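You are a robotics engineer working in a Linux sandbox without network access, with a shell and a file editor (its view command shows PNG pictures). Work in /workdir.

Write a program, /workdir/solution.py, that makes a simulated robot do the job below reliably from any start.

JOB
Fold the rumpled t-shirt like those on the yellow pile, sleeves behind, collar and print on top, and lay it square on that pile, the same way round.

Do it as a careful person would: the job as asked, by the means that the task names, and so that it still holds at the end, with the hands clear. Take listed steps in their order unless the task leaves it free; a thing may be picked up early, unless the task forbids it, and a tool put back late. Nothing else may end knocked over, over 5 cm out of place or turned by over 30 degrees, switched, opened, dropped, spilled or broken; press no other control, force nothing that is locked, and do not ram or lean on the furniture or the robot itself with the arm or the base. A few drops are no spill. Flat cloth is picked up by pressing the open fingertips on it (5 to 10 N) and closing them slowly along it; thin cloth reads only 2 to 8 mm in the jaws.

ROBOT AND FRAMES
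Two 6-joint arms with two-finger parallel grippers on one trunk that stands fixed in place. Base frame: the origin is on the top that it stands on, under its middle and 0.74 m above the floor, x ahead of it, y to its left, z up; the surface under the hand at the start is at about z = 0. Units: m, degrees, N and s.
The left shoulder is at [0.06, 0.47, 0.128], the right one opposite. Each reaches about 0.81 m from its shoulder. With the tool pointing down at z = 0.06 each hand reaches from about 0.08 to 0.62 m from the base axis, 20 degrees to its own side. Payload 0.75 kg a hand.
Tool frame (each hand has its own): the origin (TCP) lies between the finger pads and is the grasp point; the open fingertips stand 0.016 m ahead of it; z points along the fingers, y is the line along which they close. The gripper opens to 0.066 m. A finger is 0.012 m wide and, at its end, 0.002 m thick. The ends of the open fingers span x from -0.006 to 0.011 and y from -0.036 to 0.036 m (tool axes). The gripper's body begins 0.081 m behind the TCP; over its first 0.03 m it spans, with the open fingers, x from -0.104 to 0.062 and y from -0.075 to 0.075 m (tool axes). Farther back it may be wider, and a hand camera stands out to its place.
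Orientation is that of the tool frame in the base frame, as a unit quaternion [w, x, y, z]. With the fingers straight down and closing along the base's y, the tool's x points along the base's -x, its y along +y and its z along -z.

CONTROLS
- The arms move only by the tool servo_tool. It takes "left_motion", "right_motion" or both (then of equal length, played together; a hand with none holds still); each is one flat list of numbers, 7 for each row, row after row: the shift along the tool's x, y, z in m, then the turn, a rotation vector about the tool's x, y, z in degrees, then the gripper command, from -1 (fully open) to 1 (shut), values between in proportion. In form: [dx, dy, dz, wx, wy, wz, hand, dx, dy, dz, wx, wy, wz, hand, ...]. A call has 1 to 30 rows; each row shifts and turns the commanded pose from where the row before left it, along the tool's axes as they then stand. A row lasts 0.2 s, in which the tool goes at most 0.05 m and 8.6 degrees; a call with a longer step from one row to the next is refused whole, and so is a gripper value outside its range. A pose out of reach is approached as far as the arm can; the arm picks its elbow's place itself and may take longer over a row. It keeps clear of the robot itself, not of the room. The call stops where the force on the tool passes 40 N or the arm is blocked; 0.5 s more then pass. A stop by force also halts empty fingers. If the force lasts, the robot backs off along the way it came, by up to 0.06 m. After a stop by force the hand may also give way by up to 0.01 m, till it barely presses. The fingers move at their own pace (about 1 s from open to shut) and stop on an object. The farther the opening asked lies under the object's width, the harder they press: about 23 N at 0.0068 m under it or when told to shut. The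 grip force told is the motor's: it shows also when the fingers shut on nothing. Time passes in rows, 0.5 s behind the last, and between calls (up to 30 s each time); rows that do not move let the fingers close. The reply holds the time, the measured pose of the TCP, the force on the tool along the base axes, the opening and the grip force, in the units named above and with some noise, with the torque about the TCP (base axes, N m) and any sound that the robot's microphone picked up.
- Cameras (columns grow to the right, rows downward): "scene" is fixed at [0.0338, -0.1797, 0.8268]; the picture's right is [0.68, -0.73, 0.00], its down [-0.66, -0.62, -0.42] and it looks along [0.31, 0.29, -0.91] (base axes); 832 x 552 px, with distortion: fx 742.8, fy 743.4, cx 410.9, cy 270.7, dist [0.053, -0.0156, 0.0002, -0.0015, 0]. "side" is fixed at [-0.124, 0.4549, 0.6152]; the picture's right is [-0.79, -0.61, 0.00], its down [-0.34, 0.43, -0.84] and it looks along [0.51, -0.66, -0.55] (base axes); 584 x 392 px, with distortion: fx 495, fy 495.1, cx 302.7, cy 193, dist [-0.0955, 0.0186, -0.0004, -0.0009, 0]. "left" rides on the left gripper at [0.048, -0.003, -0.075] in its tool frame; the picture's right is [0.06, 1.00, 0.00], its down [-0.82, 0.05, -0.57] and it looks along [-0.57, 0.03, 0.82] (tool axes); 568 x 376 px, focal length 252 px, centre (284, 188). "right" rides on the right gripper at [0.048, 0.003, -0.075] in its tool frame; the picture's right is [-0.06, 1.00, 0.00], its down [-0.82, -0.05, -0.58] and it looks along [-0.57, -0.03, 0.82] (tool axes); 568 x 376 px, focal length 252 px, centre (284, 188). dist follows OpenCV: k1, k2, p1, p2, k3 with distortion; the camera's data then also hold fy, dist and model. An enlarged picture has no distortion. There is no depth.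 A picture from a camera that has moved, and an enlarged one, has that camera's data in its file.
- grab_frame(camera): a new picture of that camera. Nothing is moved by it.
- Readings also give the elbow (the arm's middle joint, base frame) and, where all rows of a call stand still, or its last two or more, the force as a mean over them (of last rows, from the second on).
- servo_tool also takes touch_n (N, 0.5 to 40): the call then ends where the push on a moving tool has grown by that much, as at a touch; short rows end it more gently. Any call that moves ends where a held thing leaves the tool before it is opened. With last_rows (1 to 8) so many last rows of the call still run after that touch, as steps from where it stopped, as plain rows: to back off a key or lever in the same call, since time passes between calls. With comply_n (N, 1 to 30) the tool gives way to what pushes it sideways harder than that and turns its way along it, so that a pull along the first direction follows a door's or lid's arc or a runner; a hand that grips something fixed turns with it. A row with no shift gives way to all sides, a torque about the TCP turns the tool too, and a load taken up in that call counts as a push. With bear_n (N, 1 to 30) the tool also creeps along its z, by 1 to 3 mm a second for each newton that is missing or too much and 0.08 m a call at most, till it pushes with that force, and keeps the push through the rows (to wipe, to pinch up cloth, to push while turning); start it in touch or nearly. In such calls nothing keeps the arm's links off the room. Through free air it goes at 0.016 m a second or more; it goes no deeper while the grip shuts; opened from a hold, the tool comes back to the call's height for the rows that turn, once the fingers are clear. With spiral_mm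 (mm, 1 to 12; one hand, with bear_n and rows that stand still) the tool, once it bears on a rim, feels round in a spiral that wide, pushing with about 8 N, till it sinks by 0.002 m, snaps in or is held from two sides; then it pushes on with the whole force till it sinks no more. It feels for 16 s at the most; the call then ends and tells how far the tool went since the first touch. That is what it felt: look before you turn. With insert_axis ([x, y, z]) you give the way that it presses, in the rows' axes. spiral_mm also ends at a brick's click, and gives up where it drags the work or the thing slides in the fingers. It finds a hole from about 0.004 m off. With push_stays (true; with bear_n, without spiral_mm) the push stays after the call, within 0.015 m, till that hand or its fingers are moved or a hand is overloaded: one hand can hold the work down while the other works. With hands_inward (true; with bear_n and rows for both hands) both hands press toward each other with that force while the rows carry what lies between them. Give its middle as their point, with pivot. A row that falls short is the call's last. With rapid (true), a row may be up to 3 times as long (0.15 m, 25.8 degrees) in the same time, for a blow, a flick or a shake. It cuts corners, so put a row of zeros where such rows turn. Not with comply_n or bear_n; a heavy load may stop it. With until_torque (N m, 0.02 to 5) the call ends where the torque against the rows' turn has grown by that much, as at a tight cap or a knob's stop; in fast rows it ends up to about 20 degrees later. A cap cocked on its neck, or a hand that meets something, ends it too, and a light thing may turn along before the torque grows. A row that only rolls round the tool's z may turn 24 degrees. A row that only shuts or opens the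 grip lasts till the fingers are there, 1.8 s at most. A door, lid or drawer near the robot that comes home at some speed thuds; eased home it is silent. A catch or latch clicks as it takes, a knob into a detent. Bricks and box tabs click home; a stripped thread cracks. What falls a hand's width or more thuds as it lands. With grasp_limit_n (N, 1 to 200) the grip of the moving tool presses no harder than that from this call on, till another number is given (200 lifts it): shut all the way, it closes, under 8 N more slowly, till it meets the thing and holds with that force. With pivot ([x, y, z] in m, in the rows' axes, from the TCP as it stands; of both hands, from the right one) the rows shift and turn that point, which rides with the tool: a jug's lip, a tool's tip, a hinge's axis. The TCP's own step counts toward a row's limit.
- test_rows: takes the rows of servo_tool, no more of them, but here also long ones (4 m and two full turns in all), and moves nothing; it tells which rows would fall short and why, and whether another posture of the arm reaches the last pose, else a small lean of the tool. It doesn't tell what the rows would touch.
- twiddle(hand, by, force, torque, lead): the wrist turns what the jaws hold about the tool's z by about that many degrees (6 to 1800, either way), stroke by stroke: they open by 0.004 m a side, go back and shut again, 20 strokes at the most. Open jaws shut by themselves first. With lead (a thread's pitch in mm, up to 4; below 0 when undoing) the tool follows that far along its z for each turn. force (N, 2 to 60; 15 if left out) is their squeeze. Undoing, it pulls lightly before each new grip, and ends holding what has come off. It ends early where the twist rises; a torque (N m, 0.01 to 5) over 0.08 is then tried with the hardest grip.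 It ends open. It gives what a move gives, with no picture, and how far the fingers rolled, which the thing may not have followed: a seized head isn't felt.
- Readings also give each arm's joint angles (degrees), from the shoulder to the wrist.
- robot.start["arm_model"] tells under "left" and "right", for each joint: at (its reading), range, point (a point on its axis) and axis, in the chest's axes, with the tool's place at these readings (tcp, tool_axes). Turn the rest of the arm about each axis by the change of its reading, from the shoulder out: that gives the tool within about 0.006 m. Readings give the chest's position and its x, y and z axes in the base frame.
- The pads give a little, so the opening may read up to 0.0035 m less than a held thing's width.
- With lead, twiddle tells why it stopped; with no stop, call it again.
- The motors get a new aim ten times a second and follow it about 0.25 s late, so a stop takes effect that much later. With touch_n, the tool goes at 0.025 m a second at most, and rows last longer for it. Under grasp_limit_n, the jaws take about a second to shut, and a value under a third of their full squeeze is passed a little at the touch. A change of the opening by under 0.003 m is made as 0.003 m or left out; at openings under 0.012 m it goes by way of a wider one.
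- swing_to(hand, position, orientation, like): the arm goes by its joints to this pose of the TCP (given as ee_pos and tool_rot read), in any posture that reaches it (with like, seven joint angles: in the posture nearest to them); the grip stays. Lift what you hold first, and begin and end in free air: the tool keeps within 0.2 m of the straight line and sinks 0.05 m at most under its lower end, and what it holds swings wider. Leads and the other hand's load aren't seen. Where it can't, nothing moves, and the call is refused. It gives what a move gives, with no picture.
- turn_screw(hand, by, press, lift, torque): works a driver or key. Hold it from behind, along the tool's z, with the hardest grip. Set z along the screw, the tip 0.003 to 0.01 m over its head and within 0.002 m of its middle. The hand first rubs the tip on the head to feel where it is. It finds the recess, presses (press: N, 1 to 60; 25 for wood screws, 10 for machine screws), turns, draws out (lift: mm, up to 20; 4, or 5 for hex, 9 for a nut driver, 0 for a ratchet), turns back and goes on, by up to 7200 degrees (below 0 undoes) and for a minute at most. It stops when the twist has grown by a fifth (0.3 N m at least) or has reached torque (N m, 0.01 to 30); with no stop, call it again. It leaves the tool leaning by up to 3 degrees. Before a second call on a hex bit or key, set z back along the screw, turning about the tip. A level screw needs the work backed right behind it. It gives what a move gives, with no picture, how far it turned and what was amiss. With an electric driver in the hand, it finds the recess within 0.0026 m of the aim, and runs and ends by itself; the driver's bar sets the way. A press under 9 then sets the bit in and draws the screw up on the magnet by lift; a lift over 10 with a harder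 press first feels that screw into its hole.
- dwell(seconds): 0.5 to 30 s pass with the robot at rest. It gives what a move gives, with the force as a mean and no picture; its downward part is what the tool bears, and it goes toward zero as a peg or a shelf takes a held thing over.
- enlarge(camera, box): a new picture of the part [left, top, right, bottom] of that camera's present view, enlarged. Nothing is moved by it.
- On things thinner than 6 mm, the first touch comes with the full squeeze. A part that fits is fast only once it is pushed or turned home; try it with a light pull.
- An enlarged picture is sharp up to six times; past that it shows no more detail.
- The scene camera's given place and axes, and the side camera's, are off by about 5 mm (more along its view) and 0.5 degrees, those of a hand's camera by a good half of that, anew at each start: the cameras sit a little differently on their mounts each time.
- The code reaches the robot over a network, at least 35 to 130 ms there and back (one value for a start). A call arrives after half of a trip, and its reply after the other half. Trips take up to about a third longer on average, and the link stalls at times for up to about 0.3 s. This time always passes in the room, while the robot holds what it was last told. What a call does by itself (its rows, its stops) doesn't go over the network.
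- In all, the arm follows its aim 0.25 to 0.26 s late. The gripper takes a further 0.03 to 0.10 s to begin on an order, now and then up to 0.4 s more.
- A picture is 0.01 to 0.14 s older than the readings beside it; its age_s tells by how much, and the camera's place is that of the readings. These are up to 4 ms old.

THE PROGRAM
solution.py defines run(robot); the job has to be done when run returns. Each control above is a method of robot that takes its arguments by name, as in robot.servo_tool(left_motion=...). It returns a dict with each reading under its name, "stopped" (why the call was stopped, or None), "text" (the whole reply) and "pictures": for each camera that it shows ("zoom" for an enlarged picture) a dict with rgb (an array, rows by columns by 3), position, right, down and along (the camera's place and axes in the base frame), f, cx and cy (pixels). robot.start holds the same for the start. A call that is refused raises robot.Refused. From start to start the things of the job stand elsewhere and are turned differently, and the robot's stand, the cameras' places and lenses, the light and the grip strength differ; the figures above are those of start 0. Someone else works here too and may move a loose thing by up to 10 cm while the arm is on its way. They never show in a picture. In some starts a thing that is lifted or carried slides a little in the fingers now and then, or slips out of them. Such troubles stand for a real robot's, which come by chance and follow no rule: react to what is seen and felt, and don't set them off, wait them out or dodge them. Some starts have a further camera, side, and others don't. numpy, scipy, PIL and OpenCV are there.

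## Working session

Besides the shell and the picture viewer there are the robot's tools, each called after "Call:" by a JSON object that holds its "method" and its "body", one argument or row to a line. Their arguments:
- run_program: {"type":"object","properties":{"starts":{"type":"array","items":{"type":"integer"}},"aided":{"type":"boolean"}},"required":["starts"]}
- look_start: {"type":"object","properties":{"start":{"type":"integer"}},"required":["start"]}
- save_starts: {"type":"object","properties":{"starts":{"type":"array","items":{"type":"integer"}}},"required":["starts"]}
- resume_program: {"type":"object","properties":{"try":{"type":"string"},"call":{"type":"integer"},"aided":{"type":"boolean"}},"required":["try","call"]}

Start 0 reads:
clock: 0.0
left_ee_pos: [0.3198, 0.153, 0.2286]
left_tool_rot: [-0.004, 0.0, 1.0, 0.004]
left_wrist_force: [0.1, 1.0, 0.1]
left_wrist_torque: [-0.02, 0.01, 0.0]
left_finger_gap: 0.0659
left_grasp_force: 0.0
left_joint angles: [50.7, 10.4, 0.0, 76.6, 0.0, 93.7, 50.6]
left_elbow: [0.1309, 0.383, 0.412]
right_ee_pos: [0.3398, -0.0999, 0.2532]
right_tool_rot: [-0.004, 0.0, 1.0, -0.006]
right_wrist_force: [-0.1, -0.2, -0.6]
right_wrist_torque: [0.02, 0.01, 0.01]
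right_finger_gap: 0.0659
right_grasp_force: 0.1
right_joint angles: [52.9, 24.0, 0.0, 51.6, 0.0, 105.3, 52.8]
right_elbow: [0.1659, -0.329, 0.378]
chest position: [0.0, 0.0, 0.128]
chest axes: [[1.0, 0.0, 0.0], [0.0, 1.0, 0.0], [0.0, 0.0, 1.0]]
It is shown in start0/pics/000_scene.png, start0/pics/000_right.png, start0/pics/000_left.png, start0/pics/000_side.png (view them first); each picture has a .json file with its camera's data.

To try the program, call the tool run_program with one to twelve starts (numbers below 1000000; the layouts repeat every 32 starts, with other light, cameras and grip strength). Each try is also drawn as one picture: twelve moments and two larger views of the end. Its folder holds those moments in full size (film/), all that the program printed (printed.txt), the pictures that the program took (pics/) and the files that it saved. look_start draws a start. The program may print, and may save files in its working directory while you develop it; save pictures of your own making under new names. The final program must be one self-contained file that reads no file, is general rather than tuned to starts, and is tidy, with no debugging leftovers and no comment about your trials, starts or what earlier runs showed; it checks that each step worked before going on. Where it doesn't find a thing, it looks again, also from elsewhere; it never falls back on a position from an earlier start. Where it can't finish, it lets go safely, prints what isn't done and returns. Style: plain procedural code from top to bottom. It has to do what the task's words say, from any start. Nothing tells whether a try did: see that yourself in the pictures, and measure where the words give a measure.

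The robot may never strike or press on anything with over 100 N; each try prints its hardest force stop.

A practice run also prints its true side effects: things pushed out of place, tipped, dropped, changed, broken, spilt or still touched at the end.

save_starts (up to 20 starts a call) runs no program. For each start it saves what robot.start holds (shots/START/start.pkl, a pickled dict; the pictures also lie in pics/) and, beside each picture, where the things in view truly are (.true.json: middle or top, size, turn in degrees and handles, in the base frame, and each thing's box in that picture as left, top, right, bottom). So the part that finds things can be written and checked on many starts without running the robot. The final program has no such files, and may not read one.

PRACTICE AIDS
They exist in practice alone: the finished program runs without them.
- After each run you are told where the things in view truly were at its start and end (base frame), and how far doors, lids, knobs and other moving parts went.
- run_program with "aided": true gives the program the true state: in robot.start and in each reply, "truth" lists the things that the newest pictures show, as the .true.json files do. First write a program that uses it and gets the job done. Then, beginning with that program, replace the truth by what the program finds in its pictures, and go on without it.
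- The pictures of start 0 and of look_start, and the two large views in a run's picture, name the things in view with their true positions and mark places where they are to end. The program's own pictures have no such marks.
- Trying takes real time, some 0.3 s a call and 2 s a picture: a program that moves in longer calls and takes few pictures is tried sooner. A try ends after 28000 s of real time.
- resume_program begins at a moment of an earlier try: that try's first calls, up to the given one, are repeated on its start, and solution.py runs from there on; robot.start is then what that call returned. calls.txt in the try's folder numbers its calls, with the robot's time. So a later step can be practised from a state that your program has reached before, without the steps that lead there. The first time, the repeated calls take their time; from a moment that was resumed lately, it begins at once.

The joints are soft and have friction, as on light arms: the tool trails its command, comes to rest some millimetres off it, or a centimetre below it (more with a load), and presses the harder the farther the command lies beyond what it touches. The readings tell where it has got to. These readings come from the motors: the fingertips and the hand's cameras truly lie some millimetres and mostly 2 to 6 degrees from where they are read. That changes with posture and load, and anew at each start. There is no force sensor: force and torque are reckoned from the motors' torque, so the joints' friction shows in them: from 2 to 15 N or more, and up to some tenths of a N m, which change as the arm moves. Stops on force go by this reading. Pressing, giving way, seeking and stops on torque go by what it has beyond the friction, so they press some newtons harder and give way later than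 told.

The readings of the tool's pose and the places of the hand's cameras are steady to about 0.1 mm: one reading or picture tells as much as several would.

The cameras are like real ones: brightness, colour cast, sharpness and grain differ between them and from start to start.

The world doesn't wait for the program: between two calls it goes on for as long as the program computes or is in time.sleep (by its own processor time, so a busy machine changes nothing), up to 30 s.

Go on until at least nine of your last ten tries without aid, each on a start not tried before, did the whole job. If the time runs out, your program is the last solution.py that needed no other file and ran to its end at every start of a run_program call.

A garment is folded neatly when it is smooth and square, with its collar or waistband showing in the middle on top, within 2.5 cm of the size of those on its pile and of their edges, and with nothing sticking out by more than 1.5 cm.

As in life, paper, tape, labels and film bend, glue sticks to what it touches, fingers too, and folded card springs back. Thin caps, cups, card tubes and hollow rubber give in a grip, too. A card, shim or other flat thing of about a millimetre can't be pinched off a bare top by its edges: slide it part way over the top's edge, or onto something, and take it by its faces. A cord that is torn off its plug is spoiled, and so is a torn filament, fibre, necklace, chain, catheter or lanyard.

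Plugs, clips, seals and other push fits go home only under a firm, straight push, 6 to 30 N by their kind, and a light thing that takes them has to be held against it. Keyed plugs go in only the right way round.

```bash
cd /workdir; ls -laR . | head -50; cat start0/pics/*.json; nproc; python3 -V; pip list 2>/dev/null
```

```text
.:
total 16
drwxr-xr-x  4 agent agent 4096 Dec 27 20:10 .
drwxr-xr-x 22 root  root  4096 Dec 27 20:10 ..
drwxr-xr-x  2 agent agent 4096 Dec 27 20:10 pics
drwxr-xr-x  3 agent agent 4096 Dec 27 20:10 start0

./pics:
total 8
drwxr-xr-x 2 agent agent 4096 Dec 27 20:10 .
drwxr-xr-x 4 agent agent 4096 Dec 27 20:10 ..

./start0:
total 12
drwxr-xr-x 3 agent agent 4096 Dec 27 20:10 .
drwxr-xr-x 4 agent agent 4096 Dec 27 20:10 ..
drwxr-xr-x 2 agent agent 4096 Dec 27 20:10 pics

./start0/pics:
total 1540
drwxr-xr-x 2 agent agent   4096 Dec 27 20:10 .
drwxr-xr-x 3 agent agent   4096 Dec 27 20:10 ..
-rw-r--r-- 1 agent agent    198 Jan  1  1970 000_left.json
-rw-r--r-- 1 agent agent 254743 Jan  1  1970 000_left.png
-rw-r--r-- 1 agent agent    201 Jan  1  1970 000_right.json
-rw-r--r-- 1 agent agent 324044 Jan  1  1970 000_right.png
-rw-r--r-- 1 agent agent    277 Jan  1  1970 000_scene.json
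-rw-r--r-- 1 agent agent 654482 Jan  1  1970 000_scene.png
-rw-r--r-- 1 agent agent    277 Jan  1  1970 000_side.json
-rw-r--r-- 1 agent agent 310221 Jan  1  1970 000_side.png
{"position": [0.2725, 0.1483, 0.3042], "right": [-0.0576, 0.9983, 0.0087], "down": [0.8211, 0.0424, 0.5692], "along": [0.5679, 0.0398, -0.8222], "f": 251.7, "cx": 284.0, "cy": 188.0, "age_s": 0.073}{"position": [0.2928, -0.0972, 0.3289], "right": [0.0612, 0.9981, -0.0132], "down": [0.8215, -0.0428, 0.5685], "along": [0.5668, -0.0455, -0.8225], "f": 251.7, "cx": 284.0, "cy": 188.0, "age_s": 0.085}{"position": [0.0338, -0.1797, 0.8268], "right": [0.6806, -0.7327, 0.0], "down": [-0.6645, -0.6172, -0.4214], "along": [0.3087, 0.2868, -0.9069], "f": 742.8, "cx": 410.9, "cy": 270.7, "fy": 743.4, "dist": [0.053, -0.0156, 0.0002, -0.0015, 0], "model": "radial", "age_s": 0.064}{"position": [-0.124, 0.4549, 0.6152], "right": [-0.791, -0.6118, 0.0], "down": [-0.3358, 0.4341, -0.836], "along": [0.5115, -0.6612, -0.5488], "f": 495.0, "cx": 302.7, "cy": 193.0, "fy": 495.1, "dist": [-0.0955, 0.0186, -0.0004, -0.0009, 0], "model": "radial", "age_s": 0.088}2
Python 3.13.15
```

View /workdir/start0/pics/000_scene.png

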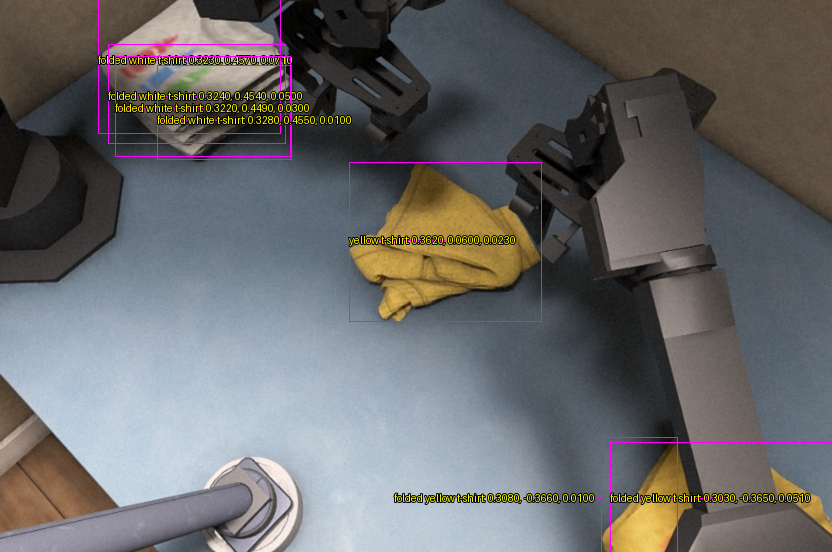

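View /workdir/start0/pics/000_side.png

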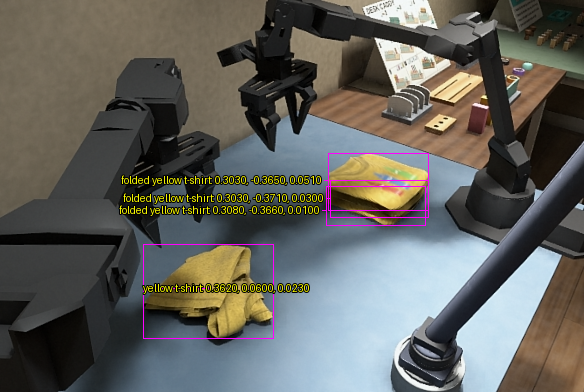

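View /workdir/start0/pics/000_left.png

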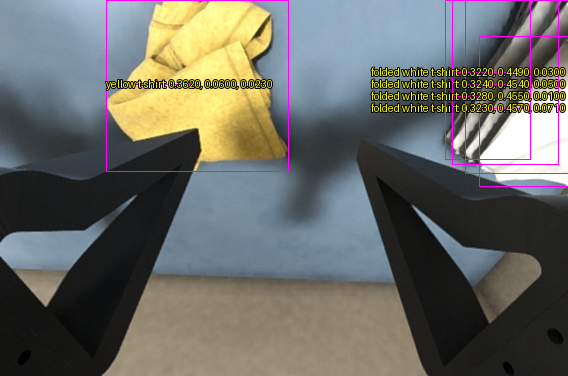

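View /workdir/start0/pics/000_right.png

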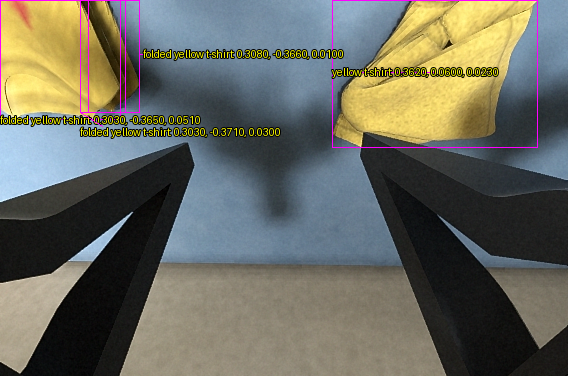

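Call:
{"method": "save_starts", "body": {
  "starts": [0,1,2,3,4,5,6,7,8,9,10,11,12,13,14,15]
}}

```text
shots/0: start.pkl, pics/000_scene.true.json, pics/000_right.true.json, pics/000_left.true.json, pics/000_side.true.json
shots/1: start.pkl, pics/000_scene.true.json, pics/000_right.true.json, pics/000_left.true.json, pics/000_side.true.json
shots/2: start.pkl, pics/000_scene.true.json, pics/000_right.true.json, pics/000_left.true.json, pics/000_side.true.json
shots/3: start.pkl, pics/000_scene.true.json, pics/000_right.true.json, pics/000_left.true.json, pics/000_side.true.json
shots/4: start.pkl, pics/000_scene.true.json, pics/000_right.true.json, pics/000_left.true.json, pics/000_side.true.json
shots/5: start.pkl, pics/000_scene.true.json, pics/000_right.true.json, pics/000_left.true.json, pics/000_side.true.json
shots/6: start.pkl, pics/000_scene.true.json, pics/000_right.true.json, pics/000_left.true.json, pics/000_side.true.json
shots/7: start.pkl, pics/000_scene.true.json, pics/000_right.true.json, pics/000_left.true.json, pics/000_side.true.json
shots/8: start.pkl, pics/000_scene.true.json, pics/000_right.true.json, pics/000_left.true.json, pics/000_side.true.json
shots/9: start.pkl, pics/000_scene.true.json, pics/000_right.true.json, pics/000_left.true.json, pics/000_side.true.json
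shots/10: start.pkl, pics/000_scene.true.json, pics/000_right.true.json, pics/000_left.true.json, pics/000_side.true.json
shots/11: start.pkl, pics/000_scene.true.json, pics/000_right.true.json, pics/000_left.true.json, pics/000_side.true.json
shots/12: start.pkl, pics/000_scene.true.json, pics/000_right.true.json, pics/000_left.true.json, pics/000_side.true.json
shots/13: start.pkl, pics/000_scene.true.json, pics/000_right.true.json, pics/000_left.true.json, pics/000_side.true.json
shots/14: start.pkl, pics/000_scene.true.json, pics/000_right.true.json, pics/000_left.true.json, pics/000_side.true.json
shots/15: start.pkl, pics/000_scene.true.json, pics/000_right.true.json, pics/000_left.true.json, pics/000_side.true.json
```

```bash
cd /workdir; python3 -c "
import numpy, scipy, cv2, PIL; print(numpy.__version__, scipy.__version__, cv2.__version__, PIL.__version__)"; python3 -c "help('modules')" 2>/dev/null | tail -80; free -g; which gcc g++ cc clang
```

```text
2.3.5 1.16.1 4.12.0 12.3.0
__future__          _string             fileinput           resource
__hello__           _strptime           fnmatch             rlcompleter
__phello__          _struct             fractions           robot_link
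_abc                _suggestions        fsspec              runpy
_aix_support        _symtable           ftplib              sched
_android_support    _sysconfig          functools           scipy
_apple_support      _sysconfigdata__linux_x86_64-linux-gnu gc                  secrets
_ast                _testbuffer         genericpath         select
_asyncio            _testcapi           getopt              selectors
_bisect             _testclinic         getpass             shelve
_blake2             _testclinic_limited gettext             shlex
_bz2                _testexternalinspection glfw                shutil
_codecs             _testimportmultiple glob                signal
_codecs_cn          _testinternalcapi   graphlib            site
_codecs_hk          _testlimitedcapi    grp                 smtplib
_codecs_iso2022     _testmultiphase     gzip                socket
_codecs_jp          _testsinglephase    hashlib             socketserver
_codecs_kr          _thread             heapq               sqlite3
_codecs_tw          _threading_local    hmac                sre_compile
_collections        _tokenize           html                sre_constants
_collections_abc    _tracemalloc        http                sre_parse
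_colorize           _typing             idlelib             ssl
_compat_pickle      _uuid               imaplib             stat
_compression        _warnings           importlib           statistics
_contextvars        _weakref            importlib_resources string
_csv                _weakrefset         inspect             stringprep
_ctypes             _xxtestfuzz         io                  struct
_ctypes_test        _zoneinfo           ipaddress           subprocess
_curses             abc                 itertools           symtable
_curses_panel       absl                json                sys
_datetime           antigravity         keyword             sysconfig
_dbm                argparse            linecache           syslog
_decimal            array               locale              tabnanny
_elementtree        ast                 logging             tarfile
_functools          asyncio             lzma                tempfile
_gdbm               atexit              mailbox             termios
_hashlib            base64              marshal             test
_heapq              bdb                 math                textwrap
_imp                binascii            mimetypes           this
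_interpchannels     bisect              mmap                threading
_interpqueues       builtins            modulefinder        time
_interpreters       bz2                 mujoco              timeit
_io                 cProfile            multiprocessing     tkinter
_ios_support        calendar            netrc               token
_json               cmath               ntpath              tokenize
_locale             cmd                 nturl2path          tomllib
_lsprof             code                numbers             trace
_lzma               codecs              numpy               traceback
_markupbase         codeop              opcode              tracemalloc
_md5                collections         operator            tty
_multibytecodec     colorsys            optparse            turtle
_multiprocessing    compileall          os                  turtledemo
_opcode             concurrent          pathlib             types
_opcode_metadata    configparser        pdb                 typing
_operator           contextlib          pickle              typing_extensions
_osx_support        contextvars         pickletools         unicodedata
_pickle             copy                pkgutil             unittest
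_posixshmem         copyreg             platform            urllib
_posixsubprocess    csv                 plistlib            uuid
_py_abc             ctypes              poplib              venv
_pydatetime         curses              posix               warnings
_pydecimal          cv2                 posixpath           wave
_pyio               dataclasses         pprint              weakref
_pylong             datetime            profile             webbrowser
_pyrepl             dbm                 pstats              wsgiref
_queue              decimal             pty                 xml
_random             difflib             pwd                 xmlrpc
_sha1               dis                 py_compile          xxlimited
_sha2               doctest             pyclbr              xxlimited_35
_sha3               email               pydoc               xxsubtype
_signal             encodings           pydoc_data          zipapp
_sitebuiltins       ensurepip           pyexpat             zipfile
_socket             enum                queue               zipimport
_sqlite3            errno               quopri              zipp
_sre                etils               random              zlib
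_ssl                faulthandler        re                  zoneinfo

Enter any module name to get more help.  Or, type "modules spam" to search
for modules whose name or summary contain the string "spam".

               total        used        free      shared  buff/cache   available
Mem:               3           0           3           0           0           3
Swap:              0           0           0which: no gcc in (/usr/local/sbin:/usr/local/bin:/usr/sbin:/usr/bin:/sbin:/bin)
which: no g++ in (/usr/local/sbin:/usr/local/bin:/usr/sbin:/usr/bin:/sbin:/bin)
which: no cc in (/usr/local/sbin:/usr/local/bin:/usr/sbin:/usr/bin:/sbin:/bin)
which: no clang in (/usr/local/sbin:/usr/local/bin:/usr/sbin:/usr/bin:/sbin:/bin)
```

```bash
cd /workdir; ls shots/0 shots/0/pics; cat shots/0/pics/000_scene.true.json; echo; python3 -c "
import pickle
s=pickle.load(open('shots/0/start.pkl','rb'))
for k,v in s.items():
    if k=='pictures':
        for c,p in v.items(): print(c,{kk:(vv if kk!='rgb' else vv.shape) for kk,vv in p.items()})
    else: print(k,':',v)
"
```

```text
shots/0:
pics
start.pkl

shots/0/pics:
000_left.json
000_left.png
000_left.true.json
000_right.json
000_right.png
000_right.true.json
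000_scene.json
000_scene.png
000_scene.true.json
000_side.json
000_side.png
000_side.true.json
{"time_s": 0.0, "things": [{"name": "yellow t-shirt", "centre": [0.362, 0.06, 0.023], "corners": [[0.246, 0.051, 0.013], [0.435, -0.036, 0.005], [0.438, 0.15, 0.004], [0.279, 0.138, 0.023]], "top_z": 0.06, "own_corners": [[0.44, 0.106, 0.002], [0.356, 0.14, 0.015], [0.282, 0.127, 0.011], [0.426, -0.026, 0.001]], "lies_open": 0.24, "neck": [0.249, 0.06, 0.015], "box": [349, 162, 541, 321]}, {"name": "folded yellow t-shirt", "centre": [0.303, -0.365, 0.051], "size": [0.18, 0.199, 0.02], "yaw": -90.0, "tilt": 0, "foot_top_z": [0.041, 0.061], "box": [610, 442, 843, 558]}, {"name": "folded white t-shirt", "centre": [0.323, 0.457, 0.071], "size": [0.18, 0.199, 0.02], "yaw": -91.0, "tilt": 0, "foot_top_z": [0.058, 0.083], "box": [98, -7, 280, 133]}, {"name": "folded white t-shirt", "centre": [0.324, 0.454, 0.05], "size": [0.18, 0.199, 0.02], "yaw": -90.0, "tilt": 0, "foot_top_z": [0.038, 0.063], "box": [108, 44, 285, 143]}, {"name": "folded yellow t-shirt", "centre": [0.303, -0.371, 0.03], "size": [0.18, 0.199, 0.02], "yaw": -89.0, "tilt": 0, "foot_top_z": [0.018, 0.043]}, {"name": "folded white t-shirt", "centre": [0.322, 0.449, 0.03], "size": [0.18, 0.199, 0.02], "yaw": -89.0, "tilt": 0, "foot_top_z": [0.02, 0.041], "box": [115, 56, 290, 156]}, {"name": "folded yellow t-shirt", "centre": [0.308, -0.366, 0.01], "size": [0.18, 0.199, 0.02], "yaw": -91.0, "tilt": 0, "foot_top_z": [-0.002, 0.022], "box": [601, 437, 677, 556]}, {"name": "folded white t-shirt", "centre": [0.328, 0.455, 0.01], "size": [0.18, 0.199, 0.02], "yaw": -91.0, "tilt": 0, "foot_top_z": [0.0, 0.02], "box": [157, 65, 291, 159]}]}
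stopped : None
text : clock: 0.0
left_ee_pos: [0.3198, 0.153, 0.2286]
left_tool_rot: [-0.004, 0.0, 1.0, 0.004]
left_wrist_force: [0.1, 1.0, 0.1]
left_wrist_torque: [-0.02, 0.01, 0.0]
left_finger_gap: 0.0659
left_grasp_force: 0.0
left_joint angles: [50.7, 10.4, 0.0, 76.6, 0.0, 93.7, 50.6]
left_elbow: [0.1309, 0.383, 0.412]
right_ee_pos: [0.3398, -0.0999, 0.2532]
right_tool_rot: [-0.004, 0.0, 1.0, -0.006]
right_wrist_force: [-0.1, -0.2, -0.6]
right_wrist_torque: [0.02, 0.01, 0.01]
right_finger_gap: 0.0659
right_grasp_force: 0.1
right_joint angles: [52.9, 24.0, 0.0, 51.6, 0.0, 105.3, 52.8]
right_elbow: [0.1659, -0.329, 0.378]
chest position: [0.0, 0.0, 0.128]
chest axes: [[1.0, 0.0, 0.0], [0.0, 1.0, 0.0], [0.0, 0.0, 1.0]]
clock : 0.0
left_ee_pos : [0.3198, 0.153, 0.2286]
left_tool_rot : [-0.004, 0.0, 1.0, 0.004]
left_wrist_force : [0.1, 1.0, 0.1]
left_wrist_torque : [-0.02, 0.01, 0.0]
left_finger_gap : 0.0659
left_grasp_force : 0.0
left_joint angles : [50.7, 10.4, 0.0, 76.6, 0.0, 93.7, 50.6]
left_elbow : [0.1309, 0.383, 0.412]
right_ee_pos : [0.3398, -0.0999, 0.2532]
right_tool_rot : [-0.004, 0.0, 1.0, -0.006]
right_wrist_force : [-0.1, -0.2, -0.6]
right_wrist_torque : [0.02, 0.01, 0.01]
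right_finger_gap : 0.0659
right_grasp_force : 0.1
right_joint angles : [52.9, 24.0, 0.0, 51.6, 0.0, 105.3, 52.8]
right_elbow : [0.1659, -0.329, 0.378]
chest position : [0.0, 0.0, 0.128]
chest axes : [[1.0, 0.0, 0.0], [0.0, 1.0, 0.0], [0.0, 0.0, 1.0]]
scene {'position': array([ 0.0338, -0.1797,  0.8268]), 'right': array([ 0.6806, -0.7327,  0.    ]), 'down': array([-0.6645, -0.6172, -0.4214]), 'along': array([ 0.3087,  0.2868, -0.9069]), 'f': 742.8, 'cx': 410.9, 'cy': 270.7, 'fy': 743.4, 'dist': array([ 0.053 , -0.0156,  0.0002, -0.0015,  0.    ]), 'model': 'radial', 'age_s': 0.064, 'rgb': (552, 832, 3)}
right {'position': array([ 0.2928, -0.0972,  0.3289]), 'right': array([ 0.0612,  0.9981, -0.0132]), 'down': array([ 0.8215, -0.0428,  0.5685]), 'along': array([ 0.5668, -0.0455, -0.8225]), 'f': 251.7, 'cx': 284.0, 'cy': 188.0, 'age_s': 0.085, 'rgb': (376, 568, 3)}
left {'position': array([0.2725, 0.1483, 0.3042]), 'right': array([-0.0576,  0.9983,  0.0087]), 'down': array([0.8211, 0.0424, 0.5692]), 'along': array([ 0.5679,  0.0398, -0.8222]), 'f': 251.7, 'cx': 284.0, 'cy': 188.0, 'age_s': 0.073, 'rgb': (376, 568, 3)}
side {'position': array([-0.124 ,  0.4549,  0.6152]), 'right': array([-0.791 , -0.6118,  0.    ]), 'down': array([-0.3358,  0.4341, -0.836 ]), 'along': array([ 0.5115, -0.6612, -0.5488]), 'f': 495.0, 'cx': 302.7, 'cy': 193.0, 'fy': 495.1, 'dist': array([-0.0955,  0.0186, -0.0004, -0.0009,  0.    ]), 'model': 'radial', 'age_s': 0.088, 'rgb': (392, 584, 3)}
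arm_model : {'left': {'at': [50.69, 10.39, 0.0, 76.58, 0.01, 93.73, 50.61], 'range': [[-175.0, 175.0], [-104.0, 70.0], [0.0, 0.0], [2.0, 178.0], [-175.0, 175.0], [-105.0, 126.0], [-175.0, 175.0]], 'point': [[0.06, 0.47, -0.048], [0.06, 0.47, 0.0], [0.06, 0.47, 0.0], [0.1314, 0.3828, 0.2844], [0.2579, 0.2283, 0.2949], [0.3212, 0.151, 0.3002], [0.3204, 0.152, 0.1955]], 'axis': [[0.0, 0.0, -1.0], [0.7737, 0.6335, 0.0], [0.0, 0.0, 0.0], [0.7737, 0.6335, 0.0], [-0.6327, 0.7726, -0.0528], [0.7737, 0.6335, -0.0003], [0.008, -0.0094, 0.9999]], 'slides': [False, False, False, False, False, False, False], 'tcp': [0.3197, 0.1529, 0.1005], 'tool_axes': [[-1.0, 0.0005, 0.0072], [0.0006, 1.0, 0.0094], [-0.0072, 0.0094, -0.9999]]}, 'right': {'at': [52.91, 23.98, 0.0, 51.57, 0.02, 105.28, 52.85], 'range': [[-175.0, 175.0], [-104.0, 70.0], [0.0, 0.0], [2.0, 178.0], [-175.0, 175.0], [-105.0, 126.0], [-175.0, 175.0]], 'point': [[0.06, -0.47, -0.048], [0.06, -0.47, 0.0], [0.06, -0.47, 0.0], [0.1663, -0.3293, 0.2499], [0.2832, -0.1749, 0.2998], [0.3416, -0.0976, 0.3248], [0.3406, -0.0988, 0.2201]], 'axis': [[0.0, 0.0, 1.0], [-0.7977, 0.6031, 0.0], [0.0, 0.0, 0.0], [-0.7977, 0.6031, 0.0], [0.584, 0.7724, 0.2495], [-0.7977, 0.603, 0.0004], [-0.0091, -0.0114, -0.9999]], 'slides': [False, False, False, False, False, False, False], 'tcp': [0.3398, -0.0999, 0.1251], 'tool_axes': [[-1.0, -0.0003, 0.0083], [-0.0004, 0.9999, -0.0114], [-0.0083, -0.0114, -0.9999]]}}
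```

```bash
cd /workdir; cat > montage.py <<'E'
import sys,cv2,numpy as np
def montage(ims,cols,w=None):
    if w: ims=[cv2.resize(i,(w,int(i.shape[0]*w/i.shape[1])),interpolation=cv2.INTER_AREA) for i in ims]
    H=max(i.shape[0] for i in ims);W=max(i.shape[1] for i in ims)
    rows=(len(ims)+cols-1)//cols
    o=np.zeros((rows*H,cols*W,3),np.uint8)
    for k,i in enumerate(ims):
        r,c=divmod(k,cols);o[r*H:r*H+i.shape[0],c*W:c*W+i.shape[1]]=i
    return o
if __name__=='__main__':
    out,cols,w=sys.argv[1],int(sys.argv[2]),int(sys.argv[3])
    ims=[]
    for f in sys.argv[4:]:
        i=cv2.imread(f); 
        i=cv2.resize(i,(w,int(i.shape[0]*w/i.shape[1])),interpolation=cv2.INTER_AREA)
        cv2.putText(i,f[-28:],(3,12),0,0.4,(255,255,255),1); ims.append(i)
    cv2.imwrite(out,montage(ims,cols))
E
mkdir -p v; python3 montage.py v/a.png 4 480 $(for i in $(seq 0 15); do echo shots/$i/pics/000_scene.png; done)
python3 -c "
import pickle,json
for i in range(16):
    s=pickle.load(open(f'shots/{i}/start.pkl','rb'))
    p=s['pictures']['scene']
    print(i,list(s['pictures']),p['position'],p['along'],p['right'],p['f'],p['rgb'].shape, s['arm_model']['left'].keys() if i==0 else '')
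"
```

```text
0 ['scene', 'right', 'left', 'side'] [ 0.0338 -0.1797  0.8268] [ 0.3087  0.2868 -0.9069] [ 0.6806 -0.7327  0.    ] 742.8 (552, 832, 3) dict_keys(['at', 'range', 'point', 'axis', 'slides', 'tcp', 'tool_axes'])
1 ['scene', 'right', 'left', 'side'] [ 0.1183 -0.0617  0.8401] [ 0.1903  0.2227 -0.9561] [ 0.7603 -0.6496  0.    ] 742.8 (552, 832, 3) 
2 ['scene', 'right', 'left', 'side'] [ 0.0898 -0.0749  1.1264] [ 0.2275  0.0626 -0.9718] [ 0.2654 -0.9641  0.    ] 665.0 (552, 832, 3) 
3 ['scene', 'right', 'left', 'side'] [0.0816 0.2446 0.8407] [ 0.2351 -0.3396 -0.9107] [-0.8222 -0.5691  0.    ] 742.8 (552, 832, 3) 
4 ['scene', 'right', 'left', 'side'] [0.1232 0.1833 0.8672] [ 0.2161 -0.1341 -0.9671] [-0.5274 -0.8496  0.    ] 742.8 (552, 832, 3) 
5 ['scene', 'right', 'left', 'side'] [0.0232 0.1106 0.8848] [ 0.2826  0.0176 -0.9591] [ 0.0622 -0.9981  0.    ] 742.8 (552, 832, 3) 
6 ['scene', 'right', 'left', 'side'] [ 0.1215 -0.0183  0.852 ] [ 0.1854  0.0114 -0.9826] [ 0.0615 -0.9981  0.    ] 665.6 (552, 832, 3) 
7 ['scene', 'right', 'left', 'side'] [ 0.0363 -0.1571  1.0603] [ 0.2566  0.0342 -0.9659] [ 0.1323 -0.9912  0.    ] 714.6 (552, 832, 3) 
8 ['scene', 'right', 'left', 'side'] [0.2653 0.0631 0.8603] [-0.1412 -0.0124 -0.9899] [-0.0873  0.9962  0.    ] 742.8 (552, 832, 3) 
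9 ['scene', 'right', 'left', 'side'] [ 0.0268 -0.1303  0.8027] [ 0.3291  0.2025 -0.9223] [ 0.5241 -0.8516  0.    ] 742.8 (552, 832, 3) 
10 ['scene', 'right', 'left', 'side'] [ 0.0701 -0.0813  0.8214] [ 0.2492  0.1354 -0.9589] [ 0.4773 -0.8788  0.    ] 742.8 (552, 832, 3) 
11 ['scene', 'right', 'left', 'side'] [0.1908 0.1878 0.9165] [ 0.1525 -0.1012 -0.9831] [-0.5529 -0.8332  0.    ] 742.8 (552, 832, 3) 
12 ['scene', 'right', 'left', 'side'] [-0.0257  0.1563  0.808 ] [ 0.3628 -0.2634 -0.8939] [-0.5875 -0.8092  0.    ] 742.8 (552, 832, 3) 
13 ['scene', 'right', 'left', 'side'] [ 0.123  -0.0107  0.881 ] [ 0.1836  0.1116 -0.9767] [ 0.5195 -0.8545  0.    ] 636.6 (552, 832, 3) 
14 ['scene', 'right', 'left', 'side'] [0.0703 0.2042 0.8657] [ 0.2881 -0.1484 -0.946 ] [-0.458 -0.889  0.   ] 742.8 (552, 832, 3) 
15 ['scene', 'right', 'left', 'side'] [0.1065 0.035  0.8583] [ 0.1913  0.077  -0.9785] [ 0.3732 -0.9277  0.    ] 685.6 (552, 832, 3) 
```

View /workdir/v/a.png

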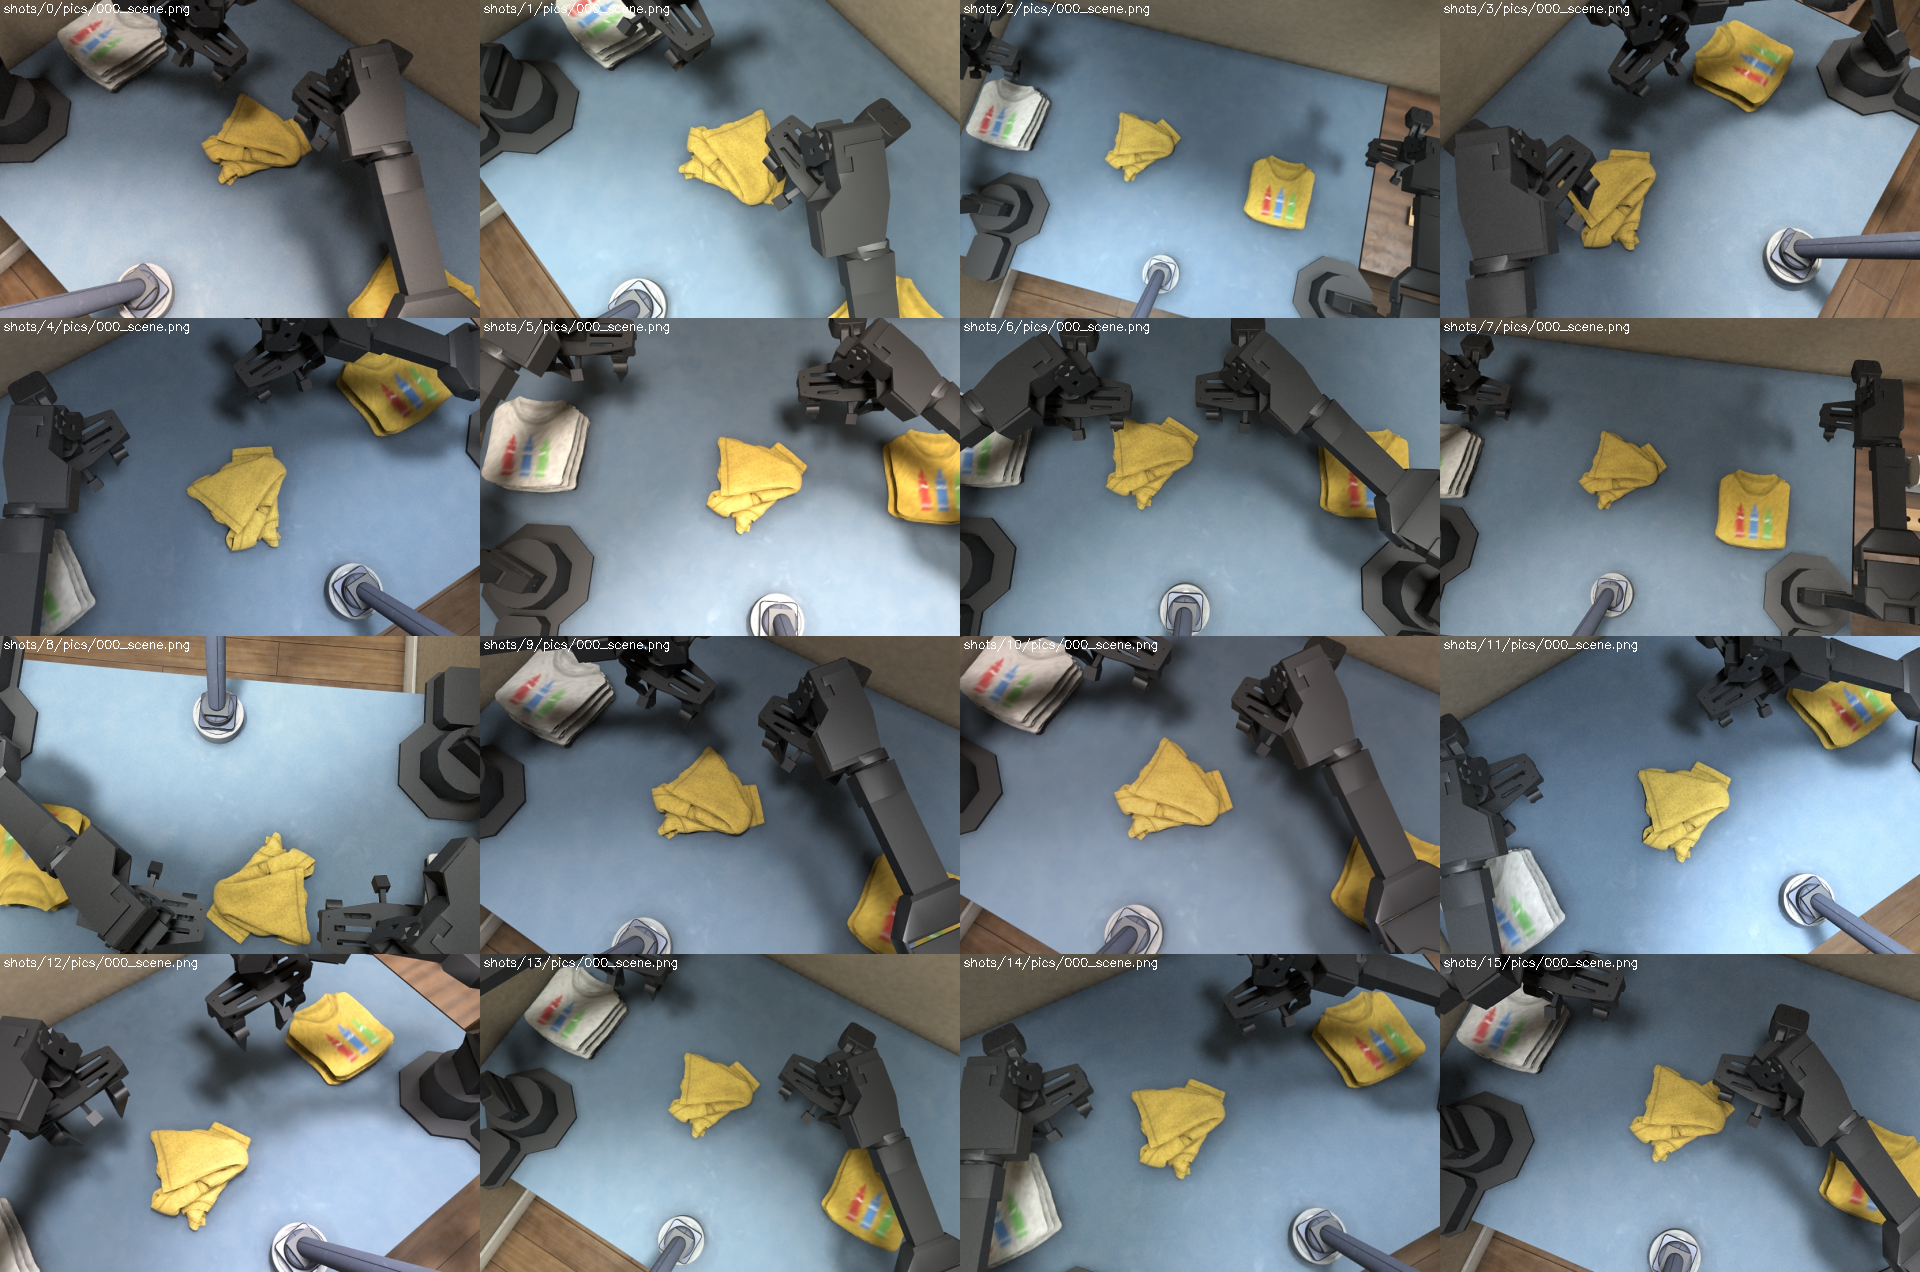

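Call:
{"method": "save_starts", "body": {
  "starts": [16,17,18,19,20,21,22,23,24,25,26,27,28,29,30,31]
}}

```text
shots/16: start.pkl, pics/000_scene.true.json, pics/000_right.true.json, pics/000_left.true.json, pics/000_side.true.json
shots/17: start.pkl, pics/000_scene.true.json, pics/000_right.true.json, pics/000_left.true.json, pics/000_side.true.json
shots/18: start.pkl, pics/000_scene.true.json, pics/000_right.true.json, pics/000_left.true.json, pics/000_side.true.json
shots/19: start.pkl, pics/000_scene.true.json, pics/000_right.true.json, pics/000_left.true.json, pics/000_side.true.json
shots/20: start.pkl, pics/000_scene.true.json, pics/000_right.true.json, pics/000_left.true.json, pics/000_side.true.json
shots/21: start.pkl, pics/000_scene.true.json, pics/000_right.true.json, pics/000_left.true.json, pics/000_side.true.json
shots/22: start.pkl, pics/000_scene.true.json, pics/000_right.true.json, pics/000_left.true.json, pics/000_side.true.json
shots/23: start.pkl, pics/000_scene.true.json, pics/000_right.true.json, pics/000_left.true.json, pics/000_side.true.json
shots/24: start.pkl, pics/000_scene.true.json, pics/000_right.true.json, pics/000_left.true.json, pics/000_side.true.json
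shots/25: start.pkl, pics/000_scene.true.json, pics/000_right.true.json, pics/000_left.true.json, pics/000_side.true.json
shots/26: start.pkl, pics/000_scene.true.json, pics/000_right.true.json, pics/000_left.true.json, pics/000_side.true.json
shots/27: start.pkl, pics/000_scene.true.json, pics/000_right.true.json, pics/000_left.true.json, pics/000_side.true.json
shots/28: start.pkl, pics/000_scene.true.json, pics/000_right.true.json, pics/000_left.true.json, pics/000_side.true.json
shots/29: start.pkl, pics/000_scene.true.json, pics/000_right.true.json, pics/000_left.true.json, pics/000_side.true.json
shots/30: start.pkl, pics/000_scene.true.json, pics/000_right.true.json, pics/000_left.true.json, pics/000_side.true.json
shots/31: start.pkl, pics/000_scene.true.json, pics/000_right.true.json, pics/000_left.true.json, pics/000_side.true.json
```

```bash
cd /workdir; python3 -c "
import pickle,json,glob
for i in range(32):
    th={}
    for f in glob.glob(f'shots/{i}/pics/*.true.json'):
        for t in json.load(open(f))['things']:
            th[(t['name'],tuple(t['centre']))]=t
    s=pickle.load(open(f'shots/{i}/start.pkl','rb'))
    t=[v for k,v in th.items() if k[0]=='yellow t-shirt'][0]
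    p=sorted([v for k,v in th.items() if k[0]=='folded yellow t-shirt'],key=lambda v:-v['centre'][2])
    w=sorted([v for k,v in th.items() if k[0]=='folded white t-shirt'],key=lambda v:-v['centre'][2])
    print(i,t['centre'],t['own_corners'],t['neck'],t['lies_open'],'|',len(p),p[0]['centre'],p[0]['yaw'],p[0]['size'],'|',len(w),w[0]['centre'] if w else '',set(k[0] for k in th)-{'yellow t-shirt','folded yellow t-shirt','folded white t-shirt'}, s['arm_model']['left']['point'][1], len(s['pictures']))
"
```

```text
0 [0.362, 0.06, 0.023] [[0.44, 0.106, 0.002], [0.356, 0.14, 0.015], [0.282, 0.127, 0.011], [0.426, -0.026, 0.001]] [0.249, 0.06, 0.015] 0.24 | 3 [0.303, -0.365, 0.051] -90.0 [0.18, 0.199, 0.02] | 4 [0.323, 0.457, 0.071] set() [0.06, 0.47, 0.0] 4
1 [0.313, 0.096, 0.023] [[0.404, 0.09, 0.002], [0.353, 0.166, 0.015], [0.285, 0.197, 0.011], [0.318, -0.011, 0.001]] [0.22, 0.159, 0.015] 0.24 | 3 [0.303, -0.315, 0.051] -90.0 [0.18, 0.199, 0.02] | 4 [0.323, 0.507, 0.071] set() [0.06, 0.47, 0.0] 4
2 [0.337, 0.16, 0.023] [[0.423, 0.192, 0.002], [0.345, 0.24, 0.015], [0.27, 0.24, 0.011], [0.386, 0.064, 0.001]] [0.226, 0.179, 0.015] 0.24 | 3 [0.303, -0.265, 0.051] -90.0 [0.18, 0.199, 0.02] | 4 [0.323, 0.557, 0.071] {'pink memo block', 'cross wall holder', 'marker plate', 'caddy cross wall'} [0.06, 0.47, 0.0] 4
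3 [0.351, 0.094, 0.023] [[0.442, 0.082, 0.002], [0.396, 0.161, 0.015], [0.329, 0.196, 0.011], [0.35, -0.014, 0.001]] [0.262, 0.162, 0.015] 0.24 | 3 [0.303, -0.315, 0.051] -90.0 [0.18, 0.199, 0.02] | 4 [0.323, 0.507, 0.071] set() [0.06, 0.47, 0.0] 4
4 [0.261, 0.073, 0.023] [[0.343, 0.111, 0.002], [0.262, 0.153, 0.015], [0.187, 0.146, 0.011], [0.317, -0.019, 0.001]] [0.149, 0.082, 0.015] 0.24 | 3 [0.303, -0.315, 0.051] -90.0 [0.18, 0.199, 0.02] | 4 [0.323, 0.507, 0.071] set() [0.06, 0.47, 0.0] 4
5 [0.276, 0.049, 0.023] [[0.365, 0.069, 0.002], [0.294, 0.127, 0.015], [0.22, 0.136, 0.011], [0.312, -0.053, 0.001]] [0.169, 0.081, 0.015] 0.24 | 3 [0.303, -0.315, 0.051] -90.0 [0.18, 0.199, 0.02] | 4 [0.323, 0.507, 0.071] set() [0.06, 0.47, 0.0] 4
6 [0.313, 0.099, 0.023] [[0.398, 0.133, 0.002], [0.319, 0.18, 0.015], [0.244, 0.177, 0.011], [0.364, 0.005, 0.001]] [0.202, 0.115, 0.015] 0.24 | 3 [0.303, -0.365, 0.051] -90.0 [0.18, 0.199, 0.02] | 4 [0.323, 0.457, 0.071] set() [0.06, 0.47, 0.0] 4
7 [0.313, 0.035, 0.023] [[0.403, 0.046, 0.002], [0.339, 0.111, 0.015], [0.266, 0.128, 0.011], [0.338, -0.07, 0.001]] [0.21, 0.079, 0.015] 0.24 | 3 [0.253, -0.315, 0.051] -90.0 [0.18, 0.199, 0.02] | 4 [0.273, 0.507, 0.071] {'pink memo block', 'cross wall holder', 'marker plate', 'caddy cross wall'} [0.06, 0.47, 0.0] 4
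8 [0.334, 0.12, 0.023] [[0.42, 0.151, 0.002], [0.343, 0.2, 0.015], [0.268, 0.201, 0.011], [0.382, 0.024, 0.001]] [0.224, 0.14, 0.015] 0.24 | 3 [0.303, -0.315, 0.051] -90.0 [0.18, 0.199, 0.02] | 4 [0.323, 0.507, 0.071] set() [0.06, 0.47, 0.0] 4
9 [0.292, 0.055, 0.023] [[0.383, 0.062, 0.002], [0.322, 0.13, 0.015], [0.25, 0.151, 0.011], [0.312, -0.05, 0.001]] [0.191, 0.104, 0.015] 0.24 | 3 [0.303, -0.365, 0.051] -90.0 [0.18, 0.199, 0.02] | 4 [0.323, 0.457, 0.071] set() [0.06, 0.47, 0.0] 4
10 [0.257, 0.069, 0.023] [[0.346, 0.086, 0.002], [0.278, 0.147, 0.015], [0.204, 0.159, 0.011], [0.288, -0.034, 0.001]] [0.151, 0.107, 0.015] 0.24 | 3 [0.303, -0.365, 0.051] -90.0 [0.18, 0.199, 0.02] | 4 [0.323, 0.457, 0.071] set() [0.06, 0.47, 0.0] 4
11 [0.293, 0.101, 0.023] [[0.382, 0.086, 0.002], [0.339, 0.166, 0.015], [0.274, 0.203, 0.011], [0.288, -0.007, 0.001]] [0.205, 0.172, 0.015] 0.24 | 3 [0.303, -0.315, 0.051] -90.0 [0.18, 0.199, 0.02] | 4 [0.323, 0.507, 0.071] set() [0.06, 0.47, 0.0] 4
12 [0.236, 0.052, 0.023] [[0.325, 0.034, 0.002], [0.285, 0.116, 0.015], [0.22, 0.155, 0.011], [0.227, -0.055, 0.001]] [0.151, 0.126, 0.015] 0.24 | 3 [0.303, -0.365, 0.051] -90.0 [0.18, 0.199, 0.02] | 4 [0.323, 0.457, 0.071] set() [0.06, 0.47, 0.0] 4
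13 [0.321, 0.117, 0.023] [[0.394, 0.172, 0.002], [0.306, 0.197, 0.015], [0.234, 0.175, 0.011], [0.394, 0.039, 0.001]] [0.209, 0.105, 0.015] 0.24 | 3 [0.303, -0.315, 0.051] -90.0 [0.18, 0.199, 0.02] | 4 [0.323, 0.507, 0.071] set() [0.06, 0.47, 0.0] 4
14 [0.321, 0.13, 0.023] [[0.412, 0.133, 0.002], [0.353, 0.204, 0.015], [0.282, 0.227, 0.011], [0.336, 0.024, 0.001]] [0.221, 0.183, 0.015] 0.24 | 3 [0.303, -0.315, 0.051] -90.0 [0.18, 0.199, 0.02] | 4 [0.323, 0.507, 0.071] set() [0.06, 0.47, 0.0] 4
15 [0.271, 0.097, 0.023] [[0.356, 0.129, 0.002], [0.279, 0.178, 0.015], [0.204, 0.177, 0.011], [0.32, 0.002, 0.001]] [0.16, 0.116, 0.015] 0.24 | 3 [0.303, -0.315, 0.051] -90.0 [0.18, 0.199, 0.02] | 4 [0.323, 0.507, 0.071] set() [0.06, 0.47, 0.0] 4
16 [0.287, 0.095, 0.023] [[0.376, 0.076, 0.002], [0.336, 0.159, 0.015], [0.273, 0.198, 0.011], [0.277, -0.012, 0.001]] [0.203, 0.17, 0.015] 0.24 | 3 [0.303, -0.315, 0.051] -90.0 [0.18, 0.199, 0.02] | 4 [0.323, 0.507, 0.071] set() [0.06, 0.47, 0.0] 4
17 [0.322, 0.108, 0.023] [[0.397, 0.16, 0.002], [0.31, 0.188, 0.015], [0.238, 0.169, 0.011], [0.392, 0.027, 0.001]] [0.21, 0.1, 0.015] 0.24 | 3 [0.303, -0.315, 0.051] -90.0 [0.18, 0.199, 0.02] | 4 [0.323, 0.507, 0.071] set() [0.06, 0.47, 0.0] 4
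18 [0.348, 0.03, 0.023] [[0.439, 0.027, 0.002], [0.386, 0.101, 0.015], [0.316, 0.129, 0.011], [0.357, -0.077, 0.001]] [0.252, 0.089, 0.015] 0.24 | 3 [0.303, -0.315, 0.051] -90.0 [0.18, 0.199, 0.02] | 4 [0.323, 0.507, 0.071] set() [0.06, 0.47, 0.0] 4
19 [0.227, 0.099, 0.023] [[0.303, 0.15, 0.002], [0.216, 0.179, 0.015], [0.143, 0.161, 0.011], [0.297, 0.017, 0.001]] [0.115, 0.091, 0.015] 0.23 | 3 [0.253, -0.315, 0.051] -90.0 [0.18, 0.199, 0.02] | 4 [0.273, 0.507, 0.071] {'pink memo block', 'cross wall holder', 'marker plate', 'caddy cross wall'} [0.06, 0.47, 0.0] 4
20 [0.362, 0.127, 0.023] [[0.448, 0.158, 0.002], [0.371, 0.208, 0.015], [0.296, 0.207, 0.011], [0.41, 0.031, 0.001]] [0.252, 0.147, 0.015] 0.24 | 3 [0.303, -0.315, 0.051] -90.0 [0.18, 0.199, 0.02] | 4 [0.323, 0.507, 0.071] set() [0.06, 0.47, 0.0] 4
21 [0.274, 0.03, 0.023] [[0.365, 0.025, 0.002], [0.314, 0.101, 0.015], [0.245, 0.13, 0.011], [0.28, -0.077, 0.001]] [0.18, 0.092, 0.015] 0.24 | 3 [0.303, -0.365, 0.051] -90.0 [0.18, 0.199, 0.02] | 4 [0.323, 0.457, 0.071] set() [0.06, 0.47, 0.0] 4
22 [0.291, 0.158, 0.023] [[0.364, 0.212, 0.002], [0.276, 0.238, 0.015], [0.204, 0.217, 0.011], [0.364, 0.079, 0.001]] [0.179, 0.146, 0.015] 0.24 | 3 [0.253, -0.265, 0.051] -90.0 [0.18, 0.199, 0.02] | 4 [0.273, 0.557, 0.071] {'marker plate', 'cross wall holder', 'caddy cross wall'} [0.06, 0.47, 0.0] 4
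23 [0.251, 0.05, 0.023] [[0.342, 0.059, 0.002], [0.279, 0.125, 0.015], [0.206, 0.144, 0.011], [0.274, -0.055, 0.001]] [0.149, 0.096, 0.015] 0.24 | 3 [0.303, -0.315, 0.051] -90.0 [0.18, 0.199, 0.02] | 4 [0.323, 0.507, 0.071] set() [0.06, 0.47, 0.0] 4
24 [0.251, 0.037, 0.023] [[0.337, 0.067, 0.002], [0.261, 0.117, 0.015], [0.186, 0.118, 0.011], [0.298, -0.06, 0.001]] [0.141, 0.058, 0.015] 0.24 | 3 [0.253, -0.315, 0.051] -90.0 [0.18, 0.199, 0.02] | 4 [0.273, 0.507, 0.071] {'pink memo block', 'cross wall holder', 'marker plate', 'caddy cross wall'} [0.06, 0.47, 0.0] 4
25 [0.316, 0.091, 0.023] [[0.407, 0.079, 0.002], [0.361, 0.158, 0.015], [0.294, 0.193, 0.011], [0.314, -0.017, 0.001]] [0.227, 0.159, 0.015] 0.24 | 3 [0.303, -0.315, 0.051] -90.0 [0.18, 0.199, 0.02] | 4 [0.323, 0.507, 0.071] set() [0.06, 0.47, 0.0] 4
26 [0.361, 0.046, 0.023] [[0.447, 0.075, 0.002], [0.371, 0.126, 0.015], [0.297, 0.128, 0.011], [0.405, -0.051, 0.001]] [0.25, 0.069, 0.015] 0.24 | 3 [0.303, -0.315, 0.051] -90.0 [0.18, 0.199, 0.02] | 4 [0.323, 0.507, 0.071] set() [0.06, 0.47, 0.0] 4
27 [0.272, 0.073, 0.023] [[0.358, 0.105, 0.002], [0.28, 0.153, 0.015], [0.206, 0.153, 0.011], [0.321, -0.023, 0.001]] [0.161, 0.092, 0.015] 0.24 | 3 [0.253, -0.265, 0.051] -90.0 [0.18, 0.199, 0.02] | 4 [0.273, 0.557, 0.071] {'pink memo block', 'cross wall holder', 'marker plate', 'caddy cross wall'} [0.06, 0.47, 0.0] 4
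28 [0.335, 0.118, 0.023] [[0.418, 0.156, 0.002], [0.337, 0.199, 0.015], [0.262, 0.194, 0.011], [0.389, 0.026, 0.001]] [0.223, 0.13, 0.015] 0.24 | 3 [0.303, -0.315, 0.051] -90.0 [0.18, 0.199, 0.02] | 4 [0.323, 0.507, 0.071] set() [0.06, 0.47, 0.0] 4
29 [0.259, 0.155, 0.023] [[0.35, 0.149, 0.002], [0.3, 0.225, 0.015], [0.231, 0.256, 0.011], [0.264, 0.048, 0.001]] [0.166, 0.218, 0.015] 0.24 | 3 [0.253, -0.265, 0.051] -90.0 [0.18, 0.199, 0.02] | 4 [0.273, 0.557, 0.071] {'marker plate', 'cross wall holder', 'caddy cross wall'} [0.06, 0.47, 0.0] 4
30 [0.333, 0.052, 0.023] [[0.423, 0.056, 0.002], [0.365, 0.126, 0.015], [0.293, 0.149, 0.011], [0.349, -0.054, 0.001]] [0.233, 0.104, 0.015] 0.24 | 3 [0.303, -0.315, 0.051] -90.0 [0.18, 0.199, 0.02] | 4 [0.323, 0.507, 0.071] set() [0.06, 0.47, 0.0] 4
31 [0.311, 0.124, 0.023] [[0.4, 0.109, 0.002], [0.357, 0.189, 0.015], [0.292, 0.226, 0.011], [0.305, 0.016, 0.001]] [0.224, 0.195, 0.015] 0.24 | 3 [0.303, -0.315, 0.051] -90.0 [0.18, 0.199, 0.02] | 4 [0.323, 0.507, 0.071] set() [0.06, 0.47, 0.0] 4
```

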